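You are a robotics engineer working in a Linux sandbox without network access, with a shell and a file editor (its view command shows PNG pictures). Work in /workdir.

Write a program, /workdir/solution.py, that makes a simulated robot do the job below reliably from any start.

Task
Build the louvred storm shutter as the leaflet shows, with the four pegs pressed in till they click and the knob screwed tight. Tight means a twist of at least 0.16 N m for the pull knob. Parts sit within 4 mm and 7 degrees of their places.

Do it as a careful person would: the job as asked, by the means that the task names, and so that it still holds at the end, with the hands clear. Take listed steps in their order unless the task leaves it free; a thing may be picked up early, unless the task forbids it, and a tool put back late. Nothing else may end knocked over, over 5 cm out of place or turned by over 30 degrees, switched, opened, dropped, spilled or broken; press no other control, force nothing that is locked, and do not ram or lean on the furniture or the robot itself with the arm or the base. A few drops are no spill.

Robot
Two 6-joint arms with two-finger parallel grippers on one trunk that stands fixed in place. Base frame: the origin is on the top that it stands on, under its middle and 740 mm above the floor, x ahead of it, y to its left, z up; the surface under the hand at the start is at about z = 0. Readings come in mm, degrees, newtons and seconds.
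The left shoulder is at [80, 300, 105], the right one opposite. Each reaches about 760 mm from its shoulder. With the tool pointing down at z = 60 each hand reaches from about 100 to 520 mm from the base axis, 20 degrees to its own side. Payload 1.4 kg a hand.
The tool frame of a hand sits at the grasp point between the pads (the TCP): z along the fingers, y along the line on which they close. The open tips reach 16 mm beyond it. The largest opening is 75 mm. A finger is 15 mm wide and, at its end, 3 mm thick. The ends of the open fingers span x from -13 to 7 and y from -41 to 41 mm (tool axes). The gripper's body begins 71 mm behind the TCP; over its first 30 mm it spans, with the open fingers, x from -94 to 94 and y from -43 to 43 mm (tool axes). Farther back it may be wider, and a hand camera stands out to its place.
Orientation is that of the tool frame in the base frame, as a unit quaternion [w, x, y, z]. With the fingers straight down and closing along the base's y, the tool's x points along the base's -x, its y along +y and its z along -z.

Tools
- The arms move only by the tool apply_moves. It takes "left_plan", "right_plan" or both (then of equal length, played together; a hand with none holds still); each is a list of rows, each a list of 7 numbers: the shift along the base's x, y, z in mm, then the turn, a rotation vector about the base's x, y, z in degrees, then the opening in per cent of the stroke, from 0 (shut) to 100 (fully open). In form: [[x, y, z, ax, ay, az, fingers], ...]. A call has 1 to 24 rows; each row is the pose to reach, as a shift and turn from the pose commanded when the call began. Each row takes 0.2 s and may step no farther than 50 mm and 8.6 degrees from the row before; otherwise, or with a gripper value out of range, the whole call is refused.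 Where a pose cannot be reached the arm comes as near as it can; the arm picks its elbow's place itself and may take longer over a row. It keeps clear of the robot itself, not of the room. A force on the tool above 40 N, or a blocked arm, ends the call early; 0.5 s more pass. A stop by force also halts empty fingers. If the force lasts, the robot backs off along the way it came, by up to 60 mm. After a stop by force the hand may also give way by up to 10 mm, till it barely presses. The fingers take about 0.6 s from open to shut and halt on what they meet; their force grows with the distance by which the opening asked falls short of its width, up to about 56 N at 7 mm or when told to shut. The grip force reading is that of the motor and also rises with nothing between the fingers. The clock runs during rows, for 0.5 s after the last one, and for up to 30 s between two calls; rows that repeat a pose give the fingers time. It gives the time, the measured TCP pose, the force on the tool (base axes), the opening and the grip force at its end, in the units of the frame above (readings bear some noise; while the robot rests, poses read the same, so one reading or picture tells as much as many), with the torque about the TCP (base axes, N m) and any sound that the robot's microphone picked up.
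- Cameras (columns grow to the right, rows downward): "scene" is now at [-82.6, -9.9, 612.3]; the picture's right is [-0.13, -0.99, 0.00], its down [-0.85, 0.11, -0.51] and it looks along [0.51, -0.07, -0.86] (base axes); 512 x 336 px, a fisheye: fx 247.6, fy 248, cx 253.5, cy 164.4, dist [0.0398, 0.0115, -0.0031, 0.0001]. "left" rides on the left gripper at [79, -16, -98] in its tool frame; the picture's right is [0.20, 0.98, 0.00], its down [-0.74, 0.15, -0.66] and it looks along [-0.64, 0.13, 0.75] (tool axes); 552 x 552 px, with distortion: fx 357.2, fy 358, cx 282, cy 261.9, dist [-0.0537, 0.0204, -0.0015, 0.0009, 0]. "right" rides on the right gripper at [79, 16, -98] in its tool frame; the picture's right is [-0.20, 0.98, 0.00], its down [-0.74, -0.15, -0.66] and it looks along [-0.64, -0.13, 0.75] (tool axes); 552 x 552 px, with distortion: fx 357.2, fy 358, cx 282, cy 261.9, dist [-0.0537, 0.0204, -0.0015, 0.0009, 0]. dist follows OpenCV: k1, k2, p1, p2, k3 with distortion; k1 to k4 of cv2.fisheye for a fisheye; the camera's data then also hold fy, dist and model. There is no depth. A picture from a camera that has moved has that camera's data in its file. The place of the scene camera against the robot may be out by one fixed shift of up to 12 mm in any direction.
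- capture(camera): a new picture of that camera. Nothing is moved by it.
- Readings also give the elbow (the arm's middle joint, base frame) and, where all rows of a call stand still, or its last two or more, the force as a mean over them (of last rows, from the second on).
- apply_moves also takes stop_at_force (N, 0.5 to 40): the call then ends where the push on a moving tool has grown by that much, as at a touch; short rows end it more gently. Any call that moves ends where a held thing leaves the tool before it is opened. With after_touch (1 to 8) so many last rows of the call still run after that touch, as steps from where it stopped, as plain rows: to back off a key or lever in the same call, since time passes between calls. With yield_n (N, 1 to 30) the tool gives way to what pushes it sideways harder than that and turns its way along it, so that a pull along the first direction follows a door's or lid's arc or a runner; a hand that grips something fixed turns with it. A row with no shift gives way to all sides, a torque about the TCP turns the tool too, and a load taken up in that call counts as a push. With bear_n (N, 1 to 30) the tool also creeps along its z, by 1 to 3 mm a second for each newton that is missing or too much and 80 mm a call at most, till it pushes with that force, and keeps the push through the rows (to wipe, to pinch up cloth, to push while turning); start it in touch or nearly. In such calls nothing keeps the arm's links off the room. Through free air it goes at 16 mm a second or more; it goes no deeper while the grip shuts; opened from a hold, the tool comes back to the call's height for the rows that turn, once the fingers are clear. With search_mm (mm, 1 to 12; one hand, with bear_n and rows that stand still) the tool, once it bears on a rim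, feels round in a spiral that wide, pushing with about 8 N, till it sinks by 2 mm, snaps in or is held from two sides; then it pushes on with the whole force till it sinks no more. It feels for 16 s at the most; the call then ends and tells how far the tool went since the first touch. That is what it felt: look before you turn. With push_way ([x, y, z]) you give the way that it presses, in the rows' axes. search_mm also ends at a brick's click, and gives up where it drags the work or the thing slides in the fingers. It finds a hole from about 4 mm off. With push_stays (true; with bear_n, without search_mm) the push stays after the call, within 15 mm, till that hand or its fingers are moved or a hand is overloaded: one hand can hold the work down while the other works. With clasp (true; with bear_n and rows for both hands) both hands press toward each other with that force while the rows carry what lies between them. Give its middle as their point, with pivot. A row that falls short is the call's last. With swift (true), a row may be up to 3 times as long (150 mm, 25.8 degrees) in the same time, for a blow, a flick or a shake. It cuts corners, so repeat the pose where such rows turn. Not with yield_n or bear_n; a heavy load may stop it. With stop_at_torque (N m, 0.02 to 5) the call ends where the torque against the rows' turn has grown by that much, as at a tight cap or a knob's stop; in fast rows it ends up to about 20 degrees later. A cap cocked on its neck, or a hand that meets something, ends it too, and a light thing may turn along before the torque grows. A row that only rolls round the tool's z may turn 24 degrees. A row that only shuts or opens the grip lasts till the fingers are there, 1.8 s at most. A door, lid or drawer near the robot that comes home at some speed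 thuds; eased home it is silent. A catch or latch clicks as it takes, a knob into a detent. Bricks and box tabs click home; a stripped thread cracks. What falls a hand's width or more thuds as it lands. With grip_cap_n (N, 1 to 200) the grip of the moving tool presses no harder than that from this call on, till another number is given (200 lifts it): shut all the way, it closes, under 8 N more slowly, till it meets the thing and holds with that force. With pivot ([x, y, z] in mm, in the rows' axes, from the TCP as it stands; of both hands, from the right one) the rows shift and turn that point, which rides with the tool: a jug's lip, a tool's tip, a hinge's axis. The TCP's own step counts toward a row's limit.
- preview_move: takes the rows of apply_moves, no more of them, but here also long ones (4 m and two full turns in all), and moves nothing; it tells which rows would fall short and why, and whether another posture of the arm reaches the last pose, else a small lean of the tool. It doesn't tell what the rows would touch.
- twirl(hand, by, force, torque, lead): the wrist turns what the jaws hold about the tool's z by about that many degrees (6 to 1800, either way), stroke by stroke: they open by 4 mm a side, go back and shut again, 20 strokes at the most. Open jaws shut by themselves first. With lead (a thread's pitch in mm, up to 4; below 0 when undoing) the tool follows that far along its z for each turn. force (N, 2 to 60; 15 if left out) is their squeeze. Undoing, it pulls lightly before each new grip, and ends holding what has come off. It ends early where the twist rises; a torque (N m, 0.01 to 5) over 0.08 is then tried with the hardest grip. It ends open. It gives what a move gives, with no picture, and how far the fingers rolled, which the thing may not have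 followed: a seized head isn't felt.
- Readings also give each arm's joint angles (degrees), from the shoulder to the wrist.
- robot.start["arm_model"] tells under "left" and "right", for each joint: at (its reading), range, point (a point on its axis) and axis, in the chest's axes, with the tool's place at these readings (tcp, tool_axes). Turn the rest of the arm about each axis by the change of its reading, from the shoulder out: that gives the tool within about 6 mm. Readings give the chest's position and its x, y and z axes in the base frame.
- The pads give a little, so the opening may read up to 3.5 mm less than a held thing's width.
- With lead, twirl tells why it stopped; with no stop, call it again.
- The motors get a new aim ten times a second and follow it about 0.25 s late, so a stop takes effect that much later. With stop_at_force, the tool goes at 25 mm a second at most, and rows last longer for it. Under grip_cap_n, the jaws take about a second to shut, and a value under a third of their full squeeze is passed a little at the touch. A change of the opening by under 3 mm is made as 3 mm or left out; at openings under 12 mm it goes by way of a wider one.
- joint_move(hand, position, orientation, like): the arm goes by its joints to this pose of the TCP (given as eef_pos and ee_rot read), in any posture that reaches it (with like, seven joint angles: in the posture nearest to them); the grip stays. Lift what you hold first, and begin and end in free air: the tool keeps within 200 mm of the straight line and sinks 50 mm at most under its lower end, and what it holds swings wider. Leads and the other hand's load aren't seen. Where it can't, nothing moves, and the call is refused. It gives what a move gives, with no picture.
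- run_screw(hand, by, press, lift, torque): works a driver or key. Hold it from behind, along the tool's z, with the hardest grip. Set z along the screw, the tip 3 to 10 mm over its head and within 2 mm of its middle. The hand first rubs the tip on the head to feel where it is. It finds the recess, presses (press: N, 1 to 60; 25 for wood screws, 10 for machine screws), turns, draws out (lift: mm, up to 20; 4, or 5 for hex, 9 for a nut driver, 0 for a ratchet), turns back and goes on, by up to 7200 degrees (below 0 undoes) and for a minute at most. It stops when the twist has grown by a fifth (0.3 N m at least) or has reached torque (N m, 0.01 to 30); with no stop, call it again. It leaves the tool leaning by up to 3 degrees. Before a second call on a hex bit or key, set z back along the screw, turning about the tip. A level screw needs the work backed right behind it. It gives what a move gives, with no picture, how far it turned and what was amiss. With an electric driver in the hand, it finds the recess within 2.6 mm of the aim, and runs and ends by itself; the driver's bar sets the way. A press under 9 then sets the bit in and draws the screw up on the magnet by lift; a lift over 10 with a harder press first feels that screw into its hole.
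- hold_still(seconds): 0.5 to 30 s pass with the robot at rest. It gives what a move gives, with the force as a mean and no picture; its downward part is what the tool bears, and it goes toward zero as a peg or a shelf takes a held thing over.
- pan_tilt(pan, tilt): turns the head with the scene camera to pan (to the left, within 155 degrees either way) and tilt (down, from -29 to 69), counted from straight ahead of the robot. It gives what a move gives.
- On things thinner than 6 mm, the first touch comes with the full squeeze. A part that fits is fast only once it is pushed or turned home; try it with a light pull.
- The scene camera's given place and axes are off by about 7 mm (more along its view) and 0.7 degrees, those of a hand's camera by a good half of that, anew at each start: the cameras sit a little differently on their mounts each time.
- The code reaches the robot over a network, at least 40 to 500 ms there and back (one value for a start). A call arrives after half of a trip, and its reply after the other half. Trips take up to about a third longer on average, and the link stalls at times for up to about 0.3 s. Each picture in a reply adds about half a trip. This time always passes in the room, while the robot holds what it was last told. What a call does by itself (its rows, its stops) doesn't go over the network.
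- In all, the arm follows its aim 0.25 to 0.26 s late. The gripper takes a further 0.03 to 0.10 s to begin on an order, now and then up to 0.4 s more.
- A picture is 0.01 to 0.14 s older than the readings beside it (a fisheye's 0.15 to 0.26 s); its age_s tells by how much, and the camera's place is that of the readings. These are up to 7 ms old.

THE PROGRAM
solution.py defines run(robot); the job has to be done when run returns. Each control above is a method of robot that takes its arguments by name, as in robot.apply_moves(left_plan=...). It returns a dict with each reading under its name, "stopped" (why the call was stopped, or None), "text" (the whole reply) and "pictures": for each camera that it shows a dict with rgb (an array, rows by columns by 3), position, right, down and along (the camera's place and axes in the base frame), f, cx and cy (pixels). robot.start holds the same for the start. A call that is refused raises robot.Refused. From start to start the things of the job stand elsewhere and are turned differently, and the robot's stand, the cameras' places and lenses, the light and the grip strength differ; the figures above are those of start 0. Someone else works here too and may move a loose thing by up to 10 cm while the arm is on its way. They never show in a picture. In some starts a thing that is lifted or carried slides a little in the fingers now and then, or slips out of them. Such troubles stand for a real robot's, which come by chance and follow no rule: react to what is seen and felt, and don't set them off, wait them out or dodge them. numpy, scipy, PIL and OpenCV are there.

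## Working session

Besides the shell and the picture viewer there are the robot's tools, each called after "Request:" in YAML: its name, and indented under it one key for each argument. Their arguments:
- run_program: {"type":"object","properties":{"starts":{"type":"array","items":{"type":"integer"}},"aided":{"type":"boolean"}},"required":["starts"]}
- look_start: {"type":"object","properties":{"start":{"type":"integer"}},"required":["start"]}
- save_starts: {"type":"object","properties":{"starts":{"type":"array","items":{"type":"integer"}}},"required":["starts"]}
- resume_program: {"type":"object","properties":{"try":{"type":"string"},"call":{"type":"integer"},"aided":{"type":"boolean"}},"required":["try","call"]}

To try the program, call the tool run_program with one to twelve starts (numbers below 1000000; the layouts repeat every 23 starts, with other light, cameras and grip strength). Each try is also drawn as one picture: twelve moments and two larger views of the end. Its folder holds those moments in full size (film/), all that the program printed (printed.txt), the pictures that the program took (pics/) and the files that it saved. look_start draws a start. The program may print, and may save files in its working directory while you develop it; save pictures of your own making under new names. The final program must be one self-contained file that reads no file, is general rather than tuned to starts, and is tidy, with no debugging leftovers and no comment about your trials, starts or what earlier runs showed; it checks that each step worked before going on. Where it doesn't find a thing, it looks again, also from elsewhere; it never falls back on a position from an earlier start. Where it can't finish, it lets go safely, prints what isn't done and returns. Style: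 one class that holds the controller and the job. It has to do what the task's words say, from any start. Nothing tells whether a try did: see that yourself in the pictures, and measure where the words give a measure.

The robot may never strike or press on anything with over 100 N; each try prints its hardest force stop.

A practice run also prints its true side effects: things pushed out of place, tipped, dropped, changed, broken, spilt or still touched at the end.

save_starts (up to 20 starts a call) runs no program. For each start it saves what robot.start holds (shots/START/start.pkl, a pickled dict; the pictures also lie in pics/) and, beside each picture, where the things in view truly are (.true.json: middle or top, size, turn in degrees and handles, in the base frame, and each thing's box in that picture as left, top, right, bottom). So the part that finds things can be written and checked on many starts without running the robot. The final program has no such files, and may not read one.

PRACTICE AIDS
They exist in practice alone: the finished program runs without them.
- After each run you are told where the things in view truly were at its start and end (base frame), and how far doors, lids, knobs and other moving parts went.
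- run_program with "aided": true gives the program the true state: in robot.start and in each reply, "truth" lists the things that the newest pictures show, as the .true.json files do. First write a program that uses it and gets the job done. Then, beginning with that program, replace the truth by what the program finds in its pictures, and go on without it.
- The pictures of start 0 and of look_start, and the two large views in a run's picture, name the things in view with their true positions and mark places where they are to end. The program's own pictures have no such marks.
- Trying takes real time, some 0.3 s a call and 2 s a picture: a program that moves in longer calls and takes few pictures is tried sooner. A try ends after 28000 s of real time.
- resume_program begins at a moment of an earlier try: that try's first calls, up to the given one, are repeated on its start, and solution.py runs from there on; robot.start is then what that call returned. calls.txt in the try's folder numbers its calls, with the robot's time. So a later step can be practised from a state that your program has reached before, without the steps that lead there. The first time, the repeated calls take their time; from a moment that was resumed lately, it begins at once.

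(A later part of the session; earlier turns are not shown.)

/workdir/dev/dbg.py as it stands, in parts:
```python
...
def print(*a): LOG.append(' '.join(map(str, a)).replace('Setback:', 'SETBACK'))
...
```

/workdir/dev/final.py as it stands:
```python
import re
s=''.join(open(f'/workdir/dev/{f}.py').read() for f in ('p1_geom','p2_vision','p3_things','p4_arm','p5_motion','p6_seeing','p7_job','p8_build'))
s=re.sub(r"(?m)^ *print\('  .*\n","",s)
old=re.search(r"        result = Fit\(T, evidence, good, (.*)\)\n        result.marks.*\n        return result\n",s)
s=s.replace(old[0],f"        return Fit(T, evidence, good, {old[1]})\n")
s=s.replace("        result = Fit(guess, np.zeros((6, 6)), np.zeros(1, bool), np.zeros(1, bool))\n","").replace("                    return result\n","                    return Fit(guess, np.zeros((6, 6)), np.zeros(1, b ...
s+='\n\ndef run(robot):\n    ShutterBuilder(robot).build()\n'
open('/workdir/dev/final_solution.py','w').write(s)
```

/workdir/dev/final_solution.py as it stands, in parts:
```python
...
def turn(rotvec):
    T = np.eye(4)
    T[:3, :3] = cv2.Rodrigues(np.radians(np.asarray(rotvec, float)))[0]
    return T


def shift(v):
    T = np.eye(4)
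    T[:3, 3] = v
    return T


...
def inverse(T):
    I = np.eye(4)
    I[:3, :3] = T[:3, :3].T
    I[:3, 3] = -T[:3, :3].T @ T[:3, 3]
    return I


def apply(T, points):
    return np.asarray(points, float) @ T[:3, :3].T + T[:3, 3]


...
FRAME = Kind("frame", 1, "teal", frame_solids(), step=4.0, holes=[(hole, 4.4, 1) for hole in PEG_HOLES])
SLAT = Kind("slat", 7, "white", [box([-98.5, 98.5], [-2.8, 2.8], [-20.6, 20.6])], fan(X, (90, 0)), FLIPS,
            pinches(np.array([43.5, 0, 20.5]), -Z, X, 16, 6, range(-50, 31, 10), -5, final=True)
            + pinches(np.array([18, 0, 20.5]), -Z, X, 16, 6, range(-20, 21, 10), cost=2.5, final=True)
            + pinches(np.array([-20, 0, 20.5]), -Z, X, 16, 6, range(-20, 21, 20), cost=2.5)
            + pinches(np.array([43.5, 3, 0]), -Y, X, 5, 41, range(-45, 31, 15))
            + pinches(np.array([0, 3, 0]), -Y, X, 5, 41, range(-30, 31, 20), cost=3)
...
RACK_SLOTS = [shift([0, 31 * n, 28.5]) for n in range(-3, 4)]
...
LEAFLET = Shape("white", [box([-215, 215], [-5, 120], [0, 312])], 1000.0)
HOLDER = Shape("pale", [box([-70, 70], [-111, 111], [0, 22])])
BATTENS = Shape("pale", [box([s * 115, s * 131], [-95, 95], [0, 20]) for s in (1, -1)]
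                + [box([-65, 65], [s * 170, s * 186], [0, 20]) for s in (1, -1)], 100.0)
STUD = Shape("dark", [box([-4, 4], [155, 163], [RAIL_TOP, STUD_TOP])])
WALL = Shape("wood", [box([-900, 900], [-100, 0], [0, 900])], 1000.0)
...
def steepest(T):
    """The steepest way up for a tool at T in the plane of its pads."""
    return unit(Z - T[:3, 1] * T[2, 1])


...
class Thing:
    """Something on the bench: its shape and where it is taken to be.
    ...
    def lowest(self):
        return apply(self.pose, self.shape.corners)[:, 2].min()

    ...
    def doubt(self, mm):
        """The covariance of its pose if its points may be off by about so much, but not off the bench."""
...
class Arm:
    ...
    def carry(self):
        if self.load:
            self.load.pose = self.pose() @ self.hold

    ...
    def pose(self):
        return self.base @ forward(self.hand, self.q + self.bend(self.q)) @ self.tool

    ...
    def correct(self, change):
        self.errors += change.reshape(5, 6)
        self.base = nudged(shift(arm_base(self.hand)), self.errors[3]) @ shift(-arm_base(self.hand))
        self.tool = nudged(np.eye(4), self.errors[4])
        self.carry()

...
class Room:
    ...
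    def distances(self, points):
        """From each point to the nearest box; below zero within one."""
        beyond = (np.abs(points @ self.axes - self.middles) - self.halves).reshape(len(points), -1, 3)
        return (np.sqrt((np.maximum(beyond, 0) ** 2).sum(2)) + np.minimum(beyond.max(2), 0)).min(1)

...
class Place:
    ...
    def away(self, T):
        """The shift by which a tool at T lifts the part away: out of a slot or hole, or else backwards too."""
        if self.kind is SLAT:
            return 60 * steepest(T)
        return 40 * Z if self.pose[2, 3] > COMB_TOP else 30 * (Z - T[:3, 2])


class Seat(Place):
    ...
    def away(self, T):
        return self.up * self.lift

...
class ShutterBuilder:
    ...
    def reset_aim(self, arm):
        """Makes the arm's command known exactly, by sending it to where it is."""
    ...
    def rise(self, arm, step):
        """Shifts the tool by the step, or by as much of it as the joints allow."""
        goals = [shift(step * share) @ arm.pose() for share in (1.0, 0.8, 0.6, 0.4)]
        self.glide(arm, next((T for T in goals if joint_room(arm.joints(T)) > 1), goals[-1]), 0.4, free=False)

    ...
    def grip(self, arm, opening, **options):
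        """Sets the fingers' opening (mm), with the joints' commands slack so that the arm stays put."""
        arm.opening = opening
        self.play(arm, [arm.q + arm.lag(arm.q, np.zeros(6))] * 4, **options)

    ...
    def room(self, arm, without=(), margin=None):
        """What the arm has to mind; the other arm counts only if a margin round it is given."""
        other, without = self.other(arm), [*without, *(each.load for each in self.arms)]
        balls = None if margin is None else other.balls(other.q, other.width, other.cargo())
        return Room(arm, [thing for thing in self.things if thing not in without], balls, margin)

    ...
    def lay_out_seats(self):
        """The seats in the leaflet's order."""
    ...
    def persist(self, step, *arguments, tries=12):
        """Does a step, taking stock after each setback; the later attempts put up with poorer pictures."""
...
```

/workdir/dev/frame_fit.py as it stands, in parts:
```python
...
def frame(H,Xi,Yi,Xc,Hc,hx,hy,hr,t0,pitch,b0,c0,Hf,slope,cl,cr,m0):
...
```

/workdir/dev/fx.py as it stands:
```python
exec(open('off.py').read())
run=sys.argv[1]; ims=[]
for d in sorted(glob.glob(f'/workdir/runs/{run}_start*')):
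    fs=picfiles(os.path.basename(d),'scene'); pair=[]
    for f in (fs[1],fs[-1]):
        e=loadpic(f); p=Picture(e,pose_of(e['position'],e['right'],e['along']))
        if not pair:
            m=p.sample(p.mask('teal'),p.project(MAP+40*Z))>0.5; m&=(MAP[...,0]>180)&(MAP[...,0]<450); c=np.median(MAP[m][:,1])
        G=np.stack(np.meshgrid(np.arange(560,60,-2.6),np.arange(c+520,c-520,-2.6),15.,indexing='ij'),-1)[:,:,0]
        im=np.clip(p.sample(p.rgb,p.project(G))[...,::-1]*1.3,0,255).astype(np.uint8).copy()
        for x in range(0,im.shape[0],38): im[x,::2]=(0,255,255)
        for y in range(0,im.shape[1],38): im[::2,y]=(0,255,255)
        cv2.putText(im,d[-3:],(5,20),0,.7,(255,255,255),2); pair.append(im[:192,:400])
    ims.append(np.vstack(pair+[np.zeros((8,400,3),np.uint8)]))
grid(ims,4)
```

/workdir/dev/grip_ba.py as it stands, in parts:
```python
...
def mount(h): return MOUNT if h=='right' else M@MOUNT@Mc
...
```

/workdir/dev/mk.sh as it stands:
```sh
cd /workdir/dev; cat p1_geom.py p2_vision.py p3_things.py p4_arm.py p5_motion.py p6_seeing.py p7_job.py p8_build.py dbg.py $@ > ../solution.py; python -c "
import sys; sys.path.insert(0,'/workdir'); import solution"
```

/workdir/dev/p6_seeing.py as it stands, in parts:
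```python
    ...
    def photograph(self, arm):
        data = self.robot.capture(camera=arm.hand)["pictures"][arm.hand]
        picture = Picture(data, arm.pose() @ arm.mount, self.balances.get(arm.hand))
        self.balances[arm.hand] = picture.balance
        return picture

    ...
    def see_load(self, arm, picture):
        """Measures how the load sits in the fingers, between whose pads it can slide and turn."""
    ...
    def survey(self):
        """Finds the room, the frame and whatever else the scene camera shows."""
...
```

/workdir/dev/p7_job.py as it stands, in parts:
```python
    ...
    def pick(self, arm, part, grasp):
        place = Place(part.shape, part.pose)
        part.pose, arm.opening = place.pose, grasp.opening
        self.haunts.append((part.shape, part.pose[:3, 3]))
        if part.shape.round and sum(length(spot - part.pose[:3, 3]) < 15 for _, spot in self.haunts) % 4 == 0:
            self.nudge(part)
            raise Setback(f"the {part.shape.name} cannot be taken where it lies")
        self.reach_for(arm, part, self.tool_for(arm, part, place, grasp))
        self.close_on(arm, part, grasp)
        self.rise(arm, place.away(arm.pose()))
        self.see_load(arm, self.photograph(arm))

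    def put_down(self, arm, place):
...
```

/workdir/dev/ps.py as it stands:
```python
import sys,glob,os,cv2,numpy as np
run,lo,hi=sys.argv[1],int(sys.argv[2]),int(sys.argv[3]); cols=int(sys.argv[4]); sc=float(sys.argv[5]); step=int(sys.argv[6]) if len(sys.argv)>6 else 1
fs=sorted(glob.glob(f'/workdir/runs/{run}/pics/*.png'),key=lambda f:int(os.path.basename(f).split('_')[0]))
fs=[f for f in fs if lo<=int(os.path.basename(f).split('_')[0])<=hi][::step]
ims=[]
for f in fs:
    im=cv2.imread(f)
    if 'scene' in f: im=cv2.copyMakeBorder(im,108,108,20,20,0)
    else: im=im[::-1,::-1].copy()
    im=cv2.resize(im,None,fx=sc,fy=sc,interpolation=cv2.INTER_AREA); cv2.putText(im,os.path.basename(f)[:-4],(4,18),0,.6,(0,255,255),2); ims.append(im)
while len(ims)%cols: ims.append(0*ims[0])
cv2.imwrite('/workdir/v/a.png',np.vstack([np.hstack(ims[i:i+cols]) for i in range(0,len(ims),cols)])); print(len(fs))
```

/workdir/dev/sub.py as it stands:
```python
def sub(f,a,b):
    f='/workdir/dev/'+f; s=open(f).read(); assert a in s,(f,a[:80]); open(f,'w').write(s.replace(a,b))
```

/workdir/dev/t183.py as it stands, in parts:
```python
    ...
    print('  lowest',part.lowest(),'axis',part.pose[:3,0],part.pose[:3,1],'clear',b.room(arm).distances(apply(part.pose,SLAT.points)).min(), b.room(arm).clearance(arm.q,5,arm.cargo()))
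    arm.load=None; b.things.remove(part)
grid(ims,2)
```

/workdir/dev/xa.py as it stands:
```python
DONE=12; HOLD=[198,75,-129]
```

View /workdir/v/a.png

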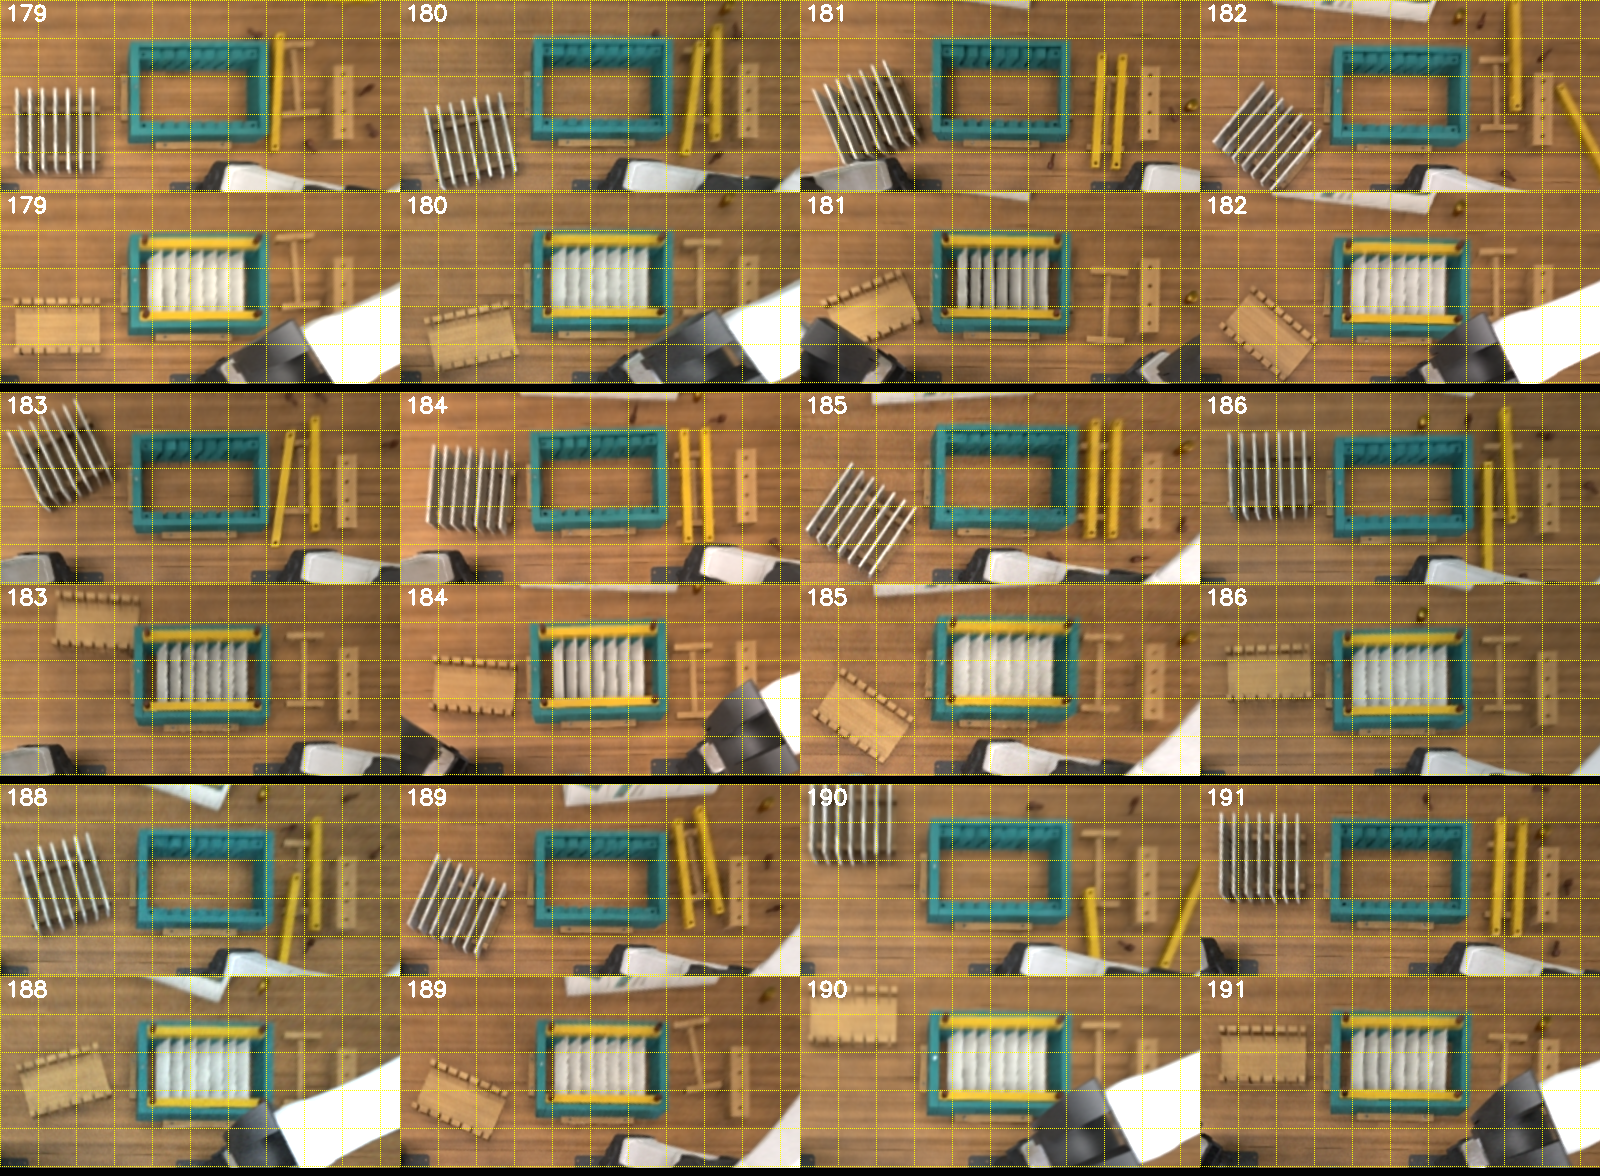

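```bash
cd /workdir/dev; cat > c2p.py <<'E'
import sys,glob,os
run=sys.argv[1]; L=[l.split() for l in open(f'/workdir/runs/{run}/calls.txt')]
fs=sorted(glob.glob(f'/workdir/runs/{run}/pics/*.png'),key=lambda f:int(os.path.basename(f).split('_')[0])); fs=[os.path.basename(f)[:-4] for f in fs if not os.path.basename(f).startswith('000')]
k=0
for l in L:
    if l[-1]=='capture': k+=1
    if l[-1]=='joint_move' and k: print('joint_move call',l[0],'t',l[1],'after',fs[k-1])
E
for s in 180 183 184 185; do echo $s; python c2p.py 064_start$s; done; python ps.py 064_start183 905 1010 6 0.45
```

```text
180
joint_move call 48 t 126.9 after 057_left
joint_move call 451 t 754.9 after 487_right
joint_move call 515 t 865.4 after 562_right
183
joint_move call 221 t 369.9 after 245_left
joint_move call 229 t 415.2 after 257_left
joint_move call 870 t 2129.8 after 924_right
joint_move call 931 t 2146.3 after 931_left
joint_move call 1754 t 2660.9 after 1773_right
184
joint_move call 537 t 768.7 after 563_right
185
joint_move call 61 t 136.4 after 069_right
joint_move call 214 t 385.4 after 247_right
6
```

View /workdir/v/a.png

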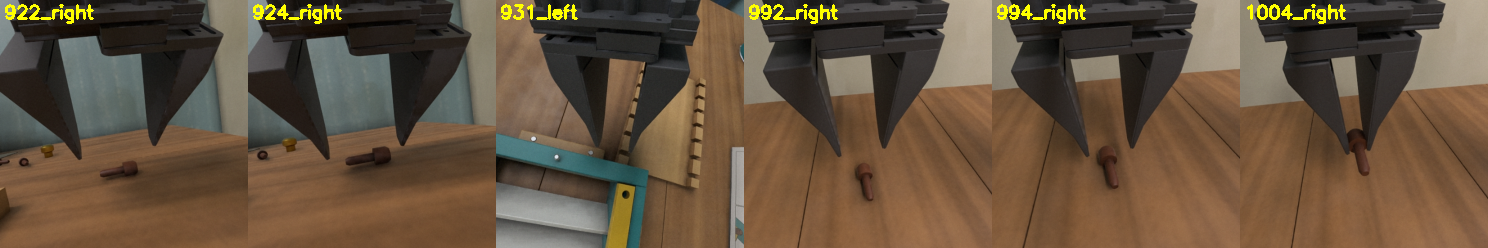

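```bash
cd /workdir/dev; python ps.py 064_start184 500 700 8 0.34
```

```text
42
```

View /workdir/v/a.png

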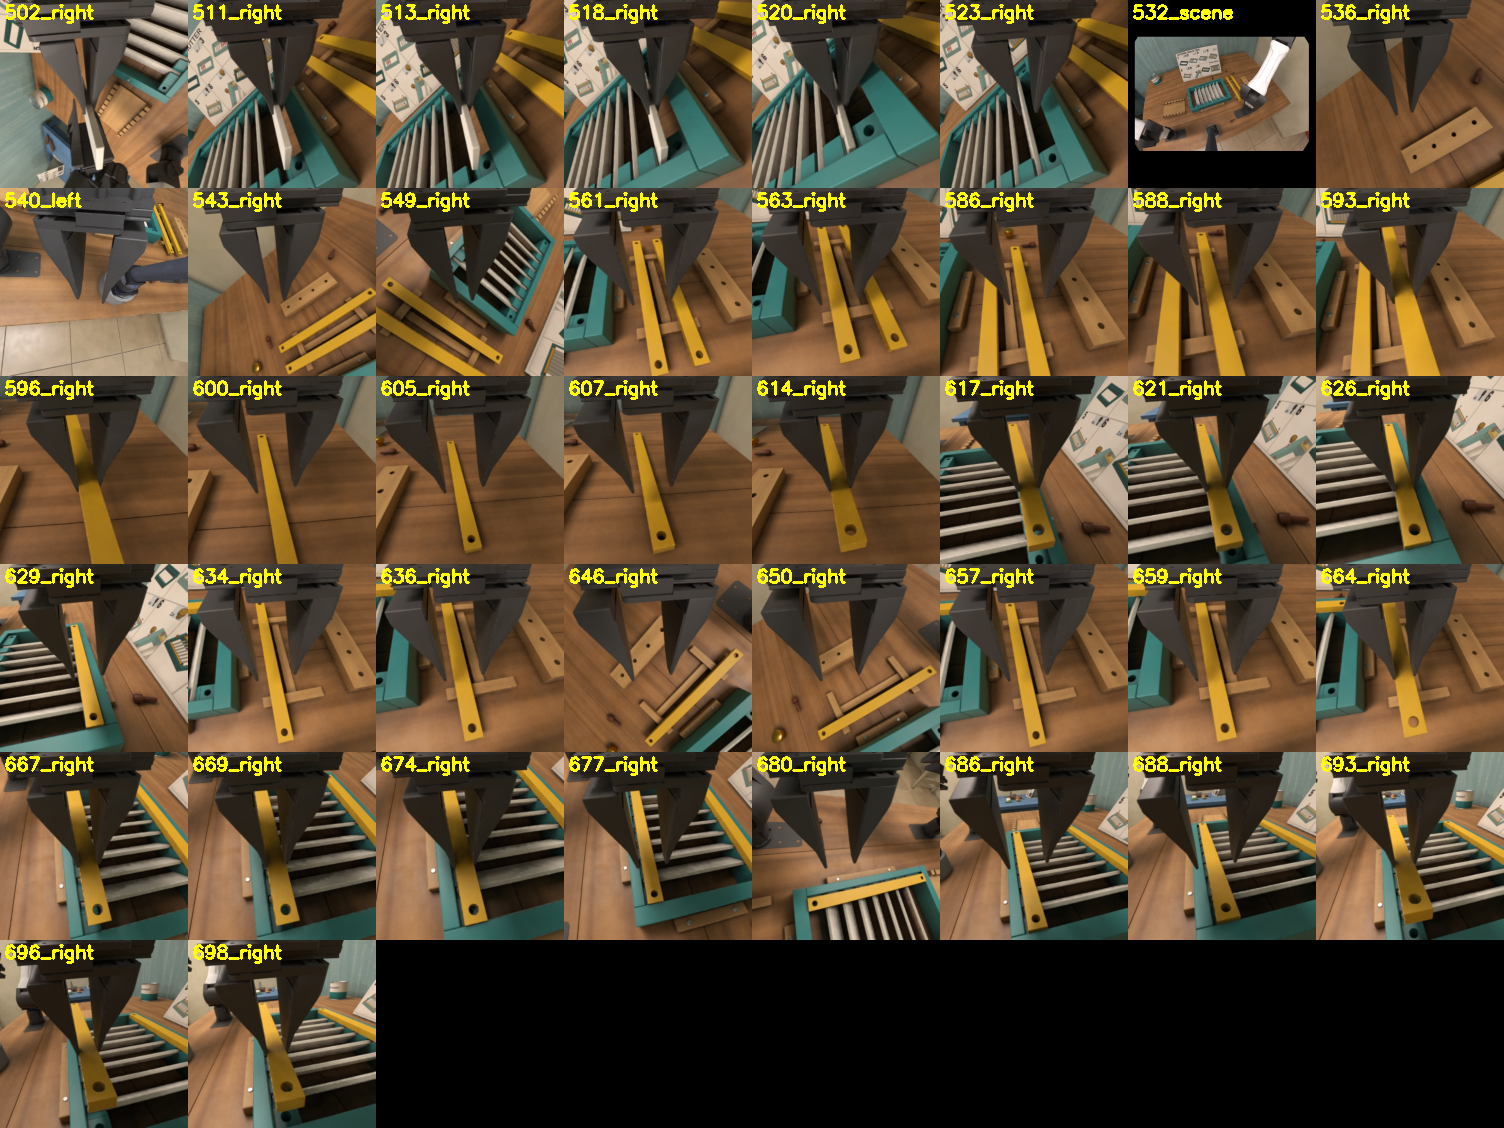

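```bash
cd /workdir/dev; cat > e.py <<'E'
from sub import sub
sub('p7_job.py','''        self.rise(arm, place.away(arm.pose()))
        self.see_load(arm, self.photograph(arm))
''','''        self.lift(arm, place.away(arm.pose()))

    def lift(self, arm, step):
        """Lifts the load by the step, and on till it is clear of everything; a long one may swing down in the grip."""
        part = arm.load
        for _ in range(4):
            self.rise(arm, step)
            seen = self.see_load(arm, self.photograph(arm)) or part.shape.round
            print('  lifted', seen, part.lowest(), part.pose[2, 0], self.room(arm).distances(apply(part.pose, part.shape.points)).min())
            if seen and self.room(arm).distances(apply(part.pose, part.shape.points)).min() > 10:
                return
            step = 35 * steepest(arm.pose())
''')
E
python e.py; grep -n -A4 "^def steepest" p*.py
sed -i 's/^    arm.load=None; b.things.remove(part)$/    arm.load=None; b.things.remove(part); HOLD=inverse(g.pose)/' t183.py
cat >> t183.py <<'E'
open('xa.py','w').write(f"ERR=np.array({arm.errors.tolist()}); DBT=np.array({arm.doubt.tolist()}); MNT=np.array({arm.mount.tolist()})\n")
E
python t183.py >/dev/null; cat > x32.py <<'E'
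class Dev(Dev):
    def build(s):
        arm = s.arms[0]
        arm.errors, arm.doubt, arm.mount = ERR, DBT, MNT; arm.correct(np.zeros(30)); arm.opening = 0
        s.frame = Thing(FRAME, shift([313, -60, 0])); s.lay_out_seats()
        s.things += [s.frame, Thing(BATTENS, s.frame.pose), Thing(STUD, s.frame.pose)]
        rack = shift([385.7, 299, 0]) @ turn(Z * 25)
        s.slots = [rack @ slot for slot in RACK_SLOTS]
        slats = [Thing(SLAT, slot) for slot in s.slots[3:]]
        s.things += [Thing(HOLDER, rack), Thing(LEAFLET, shift([600, 0, 0]) @ turn(Z * -90) @ turn(X * -30)), Thing(WALL, shift([0, -800, 0]))] + slats
        for seat in s.seats[:3]:
            seat.part = Thing(seat.kind, seat.home); seat.part.sure = seat.part.real = seat.done = True; s.things.append(seat.part)
        for each in s.arms: s.reset_aim(each)
        arm.load, arm.grasp = slats[0], SLAT.grasps[3]; arm.hold = inverse(arm.grasp.pose); arm.carry()
        s.persist(s.lift, arm, Z)
        s.persist(s.calibrate, s.arms[1])
        for seat in s.seats[3:5]: s.persist(s.fill, seat, tries=10)
        s.survey()
E
sh mk.sh x32.py xa.py
```

```text
p4_arm.py:36:def steepest(T):
p4_arm.py-37-    """The steepest way up for a tool at T in the plane of its pads."""
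p4_arm.py-38-    return unit(Z - T[:3, 1] * T[2, 1])
p4_arm.py-39-
p4_arm.py-40-
```

Request:
resume_program:
  try: "064_start183"
  call: 211

```text
start 183: the program ran to its end; ended at 556 s after 126 calls; force stops 0; side effects: none; picture: runs/065_start183/film.png
truly, at the start (base frame, mm): louvre slat middle [347.0, 382.0, 29.0], turned -65.0 degrees; louvre slat middle [360.0, 354.0, 29.0], turned -65.0 degrees; louvre slat middle [373.0, 325.0, 29.0], turned -65.0 degrees; louvre slat middle [386.0, 297.0, 29.0], turned -65.0 degrees; louvre slat middle [399.0, 269.0, 29.0], turned -65.0 degrees; louvre slat middle [412.0, 241.0, 29.0], turned -65.0 degrees; louvre slat middle [425.0, 213.0, 29.0], turned -65.0 degrees; cover strip middle [298.0, -281.0, 18.0], turned 173.0 degrees; cover strip middle [338.0, -362.0, 20.0], turned 0.0 degrees; shutter peg middle [424.0, -569.0, 8.0], turned -175.0 degrees; shutter peg middle [555.0, -390.0, 8.0], turned -141.0 degrees; pull knob middle [614.0, -411.0, 14.0], turned -43.0 degrees; slat holder middle [386.0, 297.0, 11.0], turned -65.0 degrees; peg block middle [293.0, -445.0, 11.0], turned -90.0 degrees; bead rest middle [338.0, -335.0, 7.0], turned -90.0 degrees; shutter frame middle [313.0, -60.0, 30.0], turned -90.0 degrees
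truly, at the end (base frame, mm): louvre slat middle [347.0, 382.0, 29.0], turned -65.0 degrees; louvre slat middle [360.0, 354.0, 29.0], turned -65.0 degrees; louvre slat middle [313.0, -94.0, 23.0], turned -90.0 degrees; louvre slat middle [313.0, -60.0, 23.0], turned -90.0 degrees; louvre slat middle [313.0, -26.0, 23.0], turned -90.0 degrees; louvre slat middle [313.0, 8.0, 23.0], turned -90.0 degrees; louvre slat middle [313.0, 42.0, 23.0], turned -90.0 degrees; cover strip middle [298.0, -281.0, 18.0], turned 173.0 degrees; cover strip middle [338.0, -362.0, 20.0], turned 0.0 degrees; shutter peg middle [424.0, -569.0, 8.0], turned -175.0 degrees; shutter peg middle [555.0, -390.0, 8.0], turned -141.0 degrees; pull knob middle [614.0, -411.0, 14.0], turned -43.0 degrees; peg block middle [293.0, -445.0, 11.0], turned -90.0 degrees; bead rest middle [338.0, -335.0, 7.0], turned -90.0 degrees; shutter frame middle [312.0, -60.0, 30.0], turned -90.0 degrees
all16
slat 5 t439 call56
END t 555.8
```

```bash
cd /workdir/dev; cut -c1-170 ../runs/065_start183/log.txt | head -70
```

```text
   #1 l slat* NO n51 0.50/0.6 x5 d [-0.4 -0.2 -0.1  0.  -0.  -0.1] 0.1s
   #1 l slat* NO n76 0.58/0.6 x17 d [-3.5 -4.  -5.2 -6.8  4.5 -1.6] 0.4s
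  SWIVEL [14. -0. 20.  0. 19.  0.]
   #1 l slat* ok n140 0.99/1.0 x1 d [-0.1 -0.  -0.3  0.   0.1 -0. ] 0.0s
  lifted True 10.878182935247295 0.32778808726763164 -5.740629298775751
   #2 l slat* ok n140 0.99/1.0 x1 d [ 0.   0.1 -0.1  0.1 -0.   0. ] 0.0s
  lifted True 42.511584209004816 0.3336706843236195 21.426079195600167
   #3 r frame ok n669 0.89/0.9 x1 d [ 3.3  7.7  7.4  2.2  0.2 -2.5] 0.2s
   #4 r frame ok n560 0.89/0.9 x1 d [-6.5  5.3 -3.3  1.3  0.2 -0.1] 0.2s
   #5 r frame ok n614 0.94/0.9 x1 d [-0.8 -0.8 -0.6 -0.2  0.2  0. ] 0.1s
slat 4 t372 call16
  plan @[377. 296.]>Lh>R5>@[313. -66.] t372 0.1s
   #6 l slat* ok n139 0.98/1.0 x1 d [ 0.4 -0.4 -0.4  0.3 -0.1  0. ] 0.0s
   #7 r slat ok n104 0.95/0.9 x11 d [-0.4 -0.5 -1.   0.5  0.4 -0.3] 0.2s
   #8 r slat ok n205 0.92/0.8 x1 d [ 0.1 -0.1 -0.4 -0.9  0.7  0.7] 0.0s
   #9 r slat* ok n87 0.89/0.8 x1 d [-0.  -0.5 -0.2 -0.1 -0.4 -0.3] 0.1s
  plan @[ 384. -136.]>Rh>@[313. -66.] t407 0.0s
   #10 r slat* ok n74 0.76/0.7 x5 d [ 0.   0.3 -0.2  0.1  0.1  0.1] 0.2s
   #10 r frame ok n434 0.90/0.9 x1 d [-0.7 -0.6  0.1 -0.   0.2  0.1] 0.2s
  miss 4.7 [-0.97  1.63 -3.5   0.08  0.44  0.07]
  lowered [ 1.1  -0.3  -0.53 -0.11  0.08  0.05]
  lowered [ 2.82 -0.78 -0.35 -0.35 -0.27  0.16]
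  lowered [ 2.81  0.22  0.11 -0.01 -0.71 -0.15]
  lowered [ 1.03 -0.1   1.32  0.26 -0.23  0.13]
   #11 r slat* ok n73 0.87/1.0 x1 d [-0.  -0.5  0.6  0.3 -0.1 -0.1] 0.0s
   #11 r frame ok n387 0.88/0.9 x1 d [ 0.4  0.6  0.8  0.1 -0.1  0. ] 0.2s
  now [  0.19 -20.75  23.8    0.4   -0.24   0.02] [31.27 31.87]
  lowered [ 1.21 -1.26 -0.11  0.07 -0.08 -0.13]
   #12 r slat* ok n67 0.97/0.8 x1 d [ 0.8 -0.4  0.4  0.2  0.2  0.2] 0.0s
   #12 r frame ok n326 0.87/0.9 x1 d [-0.2 -0.3 -0.1 -0.   0.1 -0.1] 0.1s
  now [ 2.18 -6.45  6.5   0.24  0.06  0.11] [9.31 8.93]
  least 8.0
   #13 r frame ok n448 0.93/1.0 x1 d [ 0.4 -0.4  0.1 -0.1 -0.1 -0. ] 0.1s
   #13 r slat ok n105 0.93/0.2 x1 d [-0.  -0.3  0.2  1.4  0.4  0.2] 0.0s
  seated [-0.03 -0.06  0.32  1.42  0.42 -0.13]
slat 5 t439 call56
  look_at [373. 327.  28.] slat
   #14 l frame NO n0 0.00/0.0 x2 d [0. 0. 0. 0. 0. 0.] 0.0s
   #14 l slat ok n76 1.00/1.0 x1 d [ 1.  -2.1  1.3  0.5  0.2 -0.1] 0.0s
  plan @[374. 325.]>L3>R6>@[ 313. -100.] t446 0.4s
   #15 l slat ok n218 0.95/0.9 x1 d [-1.4  1.2 -0.2 -0.7 -0.4  0. ] 0.0s
   #16 l slat ok n221 0.93/0.9 x1 d [-0.7 -0.2 -0.4 -0.1  0.  -0. ] 0.0s
   #17 l slat* ok n91 1.00/1.0 x1 d [ 0.5  0.2  0.3  0.3 -0.3 -0.1] 0.0s
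  lifted True 67.03174687377023 -0.010079662842131378 29.996959901924697
  plan @[371. 328.]>Lh>R6>@[ 313. -100.] t468 0.1s
   #18 l slat* ok n79 0.87/0.9 x1 d [ 0.4 -0.5 -0.3  0.4 -0.   0.2] 0.0s
   #19 r slat ok n77 0.93/0.5 x18 d [-0.2  0.8 -0.9  0.4  0.6 -0.1] 0.3s
   #20 r slat ok n171 0.93/0.9 x2 d [ 0.3  0.1 -1.  -0.2 -0.2 -0. ] 0.0s
   #21 r slat* ok n67 0.85/0.2 x18 d [-0.3 -0.4  0.  -0.3 -0.1 -0.5] 0.5s
  plan @[ 404. -110.]>Rh>@[ 313. -100.] t496 0.0s
   #22 r slat* ok n66 0.81/0.6 x1 d [ 0.2  0.4 -0.4  0.1  0.6  0.6] 0.0s
   #22 r frame ok n489 0.97/1.0 x1 d [-0.9 -0.  -0.3 -0.   0.1  0. ] 0.1s
  miss 4.5 [-1.16  1.62 -2.37  0.06 -0.48 -0.69]
  lowered [ 1.73 -0.31  0.87  0.21 -0.22 -0.11]
  lowered [ 3.28  0.01  0.41  0.02 -0.61 -0.02]
  lowered [ 1.34 -0.83 -0.31 -0.21 -0.29 -0.37]
  lowered [-0.15  0.23 -0.1   0.19  0.11  0.08]
   #23 r slat* ok n66 0.92/0.4 x18 d [-0.1 -0.8  0.8  0.3 -0.1 -0.2] 0.6s
   #23 r frame ok n470 0.87/1.0 x1 d [ 0.3  0.1 -0.  -0.  -0.1 -0. ] 0.1s
  now [ -0.92 -20.39  23.36   0.47   0.09  -0.09] [31.02 30.98]
  lowered [ 0.26 -0.42  0.07  0.13 -0.06 -0.14]
   #24 r slat* ok n74 0.99/0.9 x4 d [ 2.1 -0.4  0.4  0.1 -0.4 -0.3] 0.1s
   #24 r frame ok n398 0.92/1.0 x1 d [-0.3 -0.  -0.  -0.   0.1 -0. ] 0.1s
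  now [ 2.73 -5.92  6.66  0.22 -0.51 -0.39] [ 7.81 10.  ]
  least 8.0
   #25 r frame ok n558 0.94/1.0 x1 d [-0.9 -0.   0.   0.   0.1  0. ] 0.2s
   #25 r slat ok n126 0.84/0.4 x1 d [-0.  -0.4  0.4  1.4  0.4  0.1] 0.0s
  seated [-0.03 -0.04  0.51  1.44  0.37 -0.12]
   #27 r frame NO n0 0.00/0.0 x2 d [0. 0. 0. 0. 0. 0.] 0.0s
   #27 r peg block ok n107 1.00/1.0 x1 d [-6.9 -7.9  0.1 -0.1  0.  -1.6] 0.0s
```

```bash
cd /workdir/dev; python fx.py 062; cp ../v/a.png ../v/b.png; python fx.py 059
```

```text
(no output)
```

View /workdir/v/a.png

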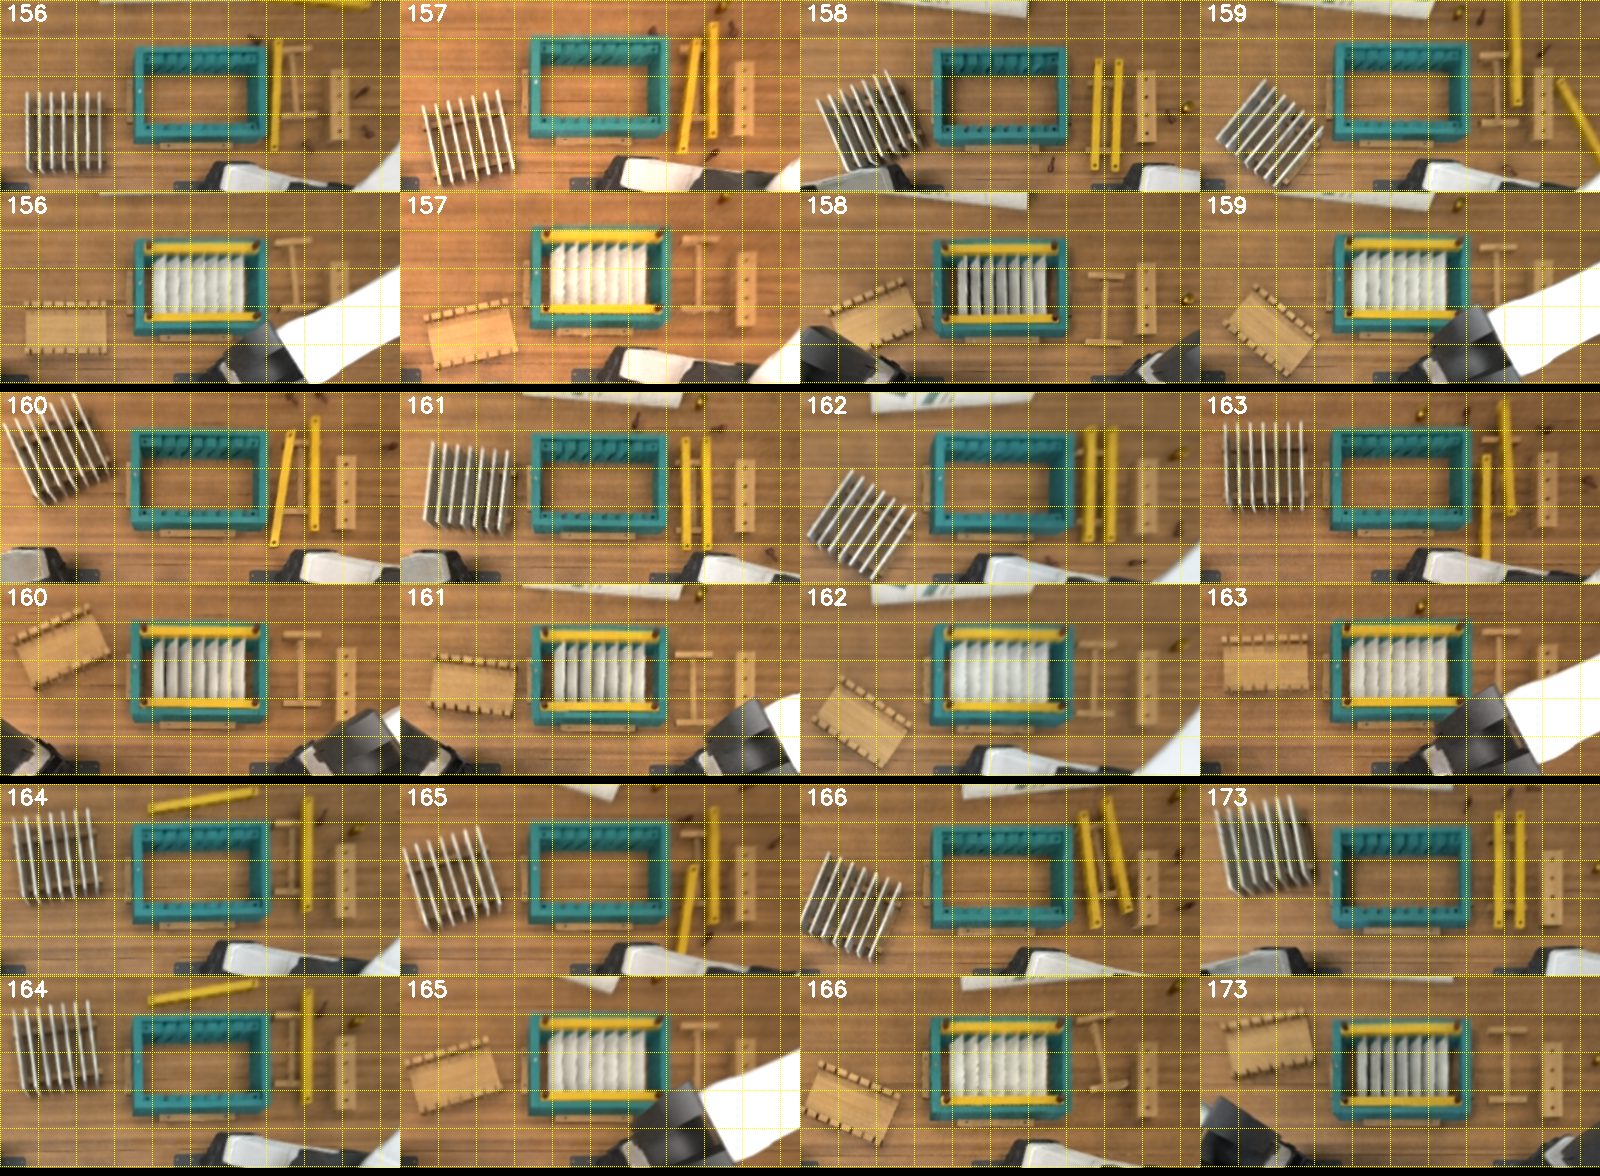

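View /workdir/v/b.png

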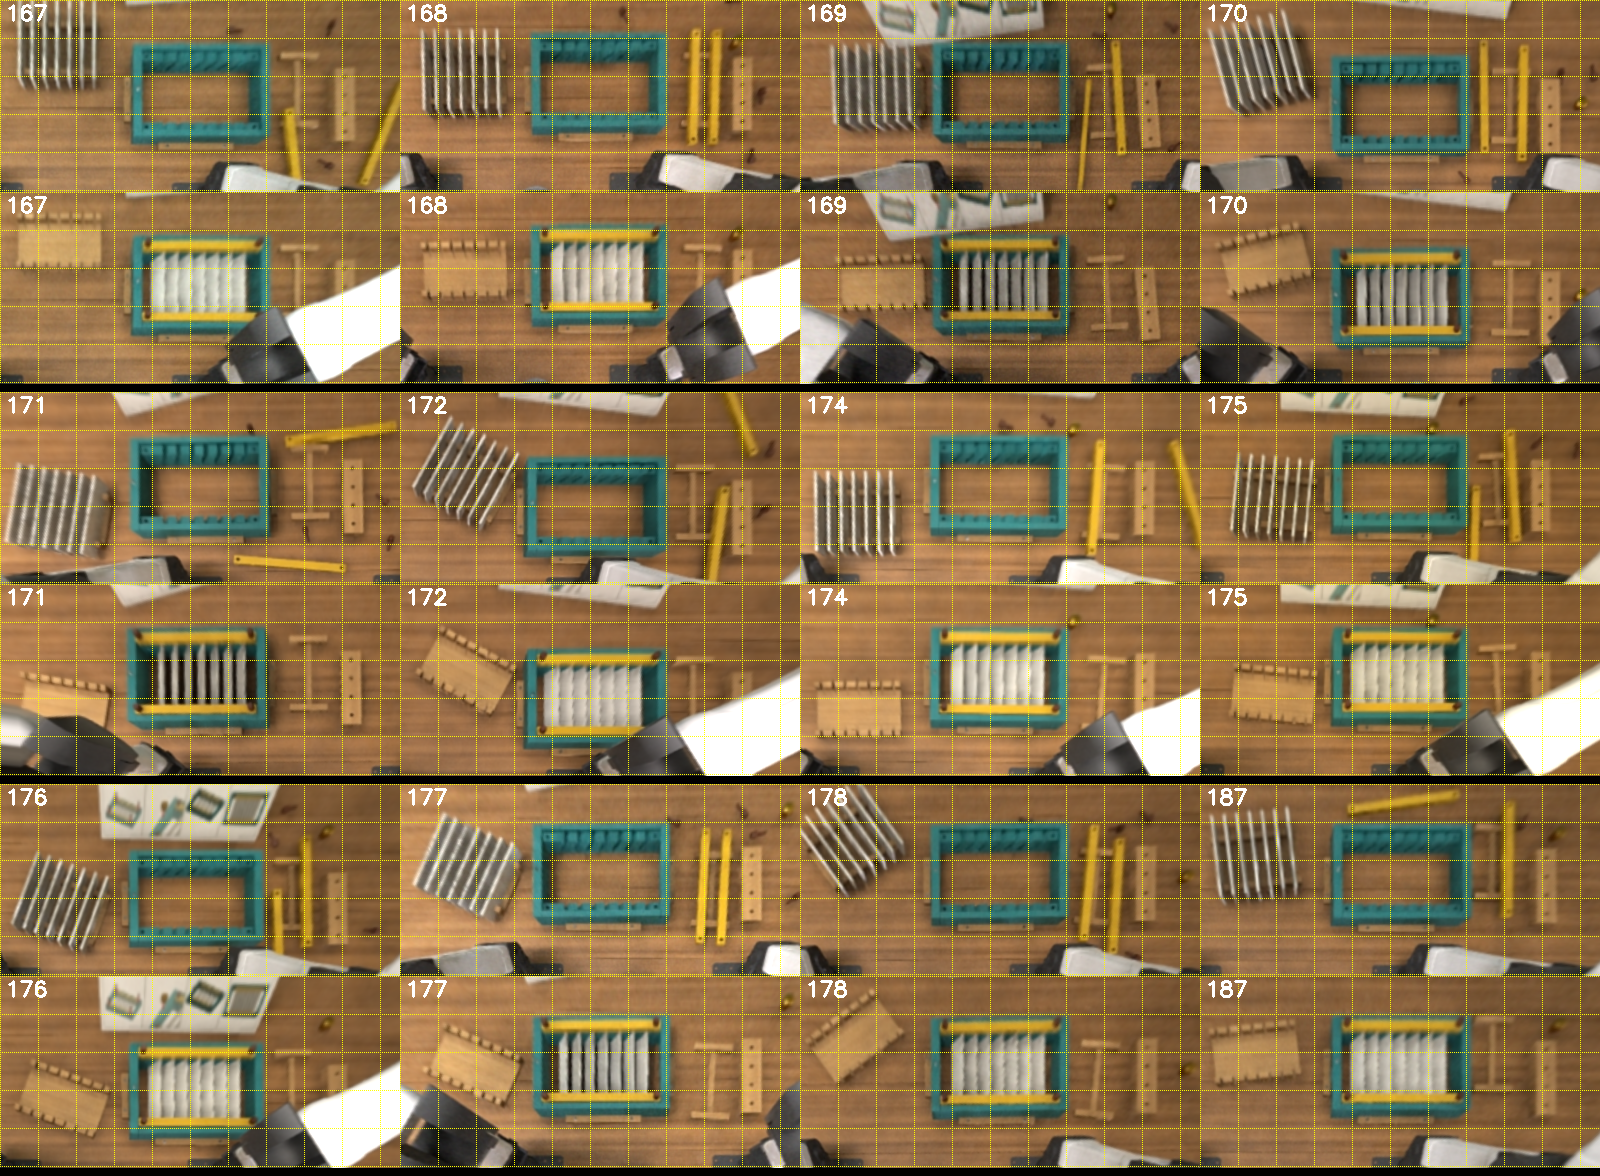

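```bash
cd /workdir/dev; python final.py; python unused.py; awk 'length>120' final_solution.py; grep -n "print(" final_solution.py; diff final_064.py final_solution.py; cp final_solution.py ../solution.py; cp final_solution.py final_066.py; cd ..; python -c "import solution; print('ok')"; rm -rf __pycache__; head -24 solution.py; grep -n "open(\|pickle\|truth" solution.py
```

```text
attrs never read []
away {'T'}
273:    def footprint(self, T, cell):
1355:            score = cv2.filter2D(view[window], -1, kind.footprint(turn(Z * yaw) @ rest, CELL))
2255:                print(f"Setback: {setback}.")
2278:            print("The shutter is built.")
2281:            print(f"Not done, as {setback}: {undone or 'all steps'}.")
1766,1767c1766,1776
<         self.rise(arm, place.away(arm.pose()))
<         self.see_load(arm, self.photograph(arm))
---
>         self.lift(arm, place.away(arm.pose()))
> 
>     def lift(self, arm, step):
>         """Lifts the load by the step, and on till it is clear of everything; a long one may swing down in the grip."""
>         part = arm.load
>         for _ in range(4):
>             self.rise(arm, step)
>             seen = self.see_load(arm, self.photograph(arm)) or part.shape.round
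>             if seen and self.room(arm).distances(apply(part.pose, part.shape.points)).min() > 10:
>                 return
>             step = 35 * steepest(arm.pose())
ok
"""Builds the louvred storm shutter: seven slats, two cover strips, four pegs and the pull knob."""
import contextlib
import itertools
import math
import re

import cv2
import numpy as np
from scipy.sparse.csgraph import dijkstra
from scipy.spatial import ConvexHull
from scipy.spatial.distance import cdist
from scipy.spatial.transform import Rotation

# ---------------------------------------------------------------- poses (4 x 4; mm and degrees)

X, Y, Z = np.eye(3)


def unit(v):
    return np.asarray(v, float) / np.linalg.norm(v)


def turn(rotvec):
    T = np.eye(4)
```

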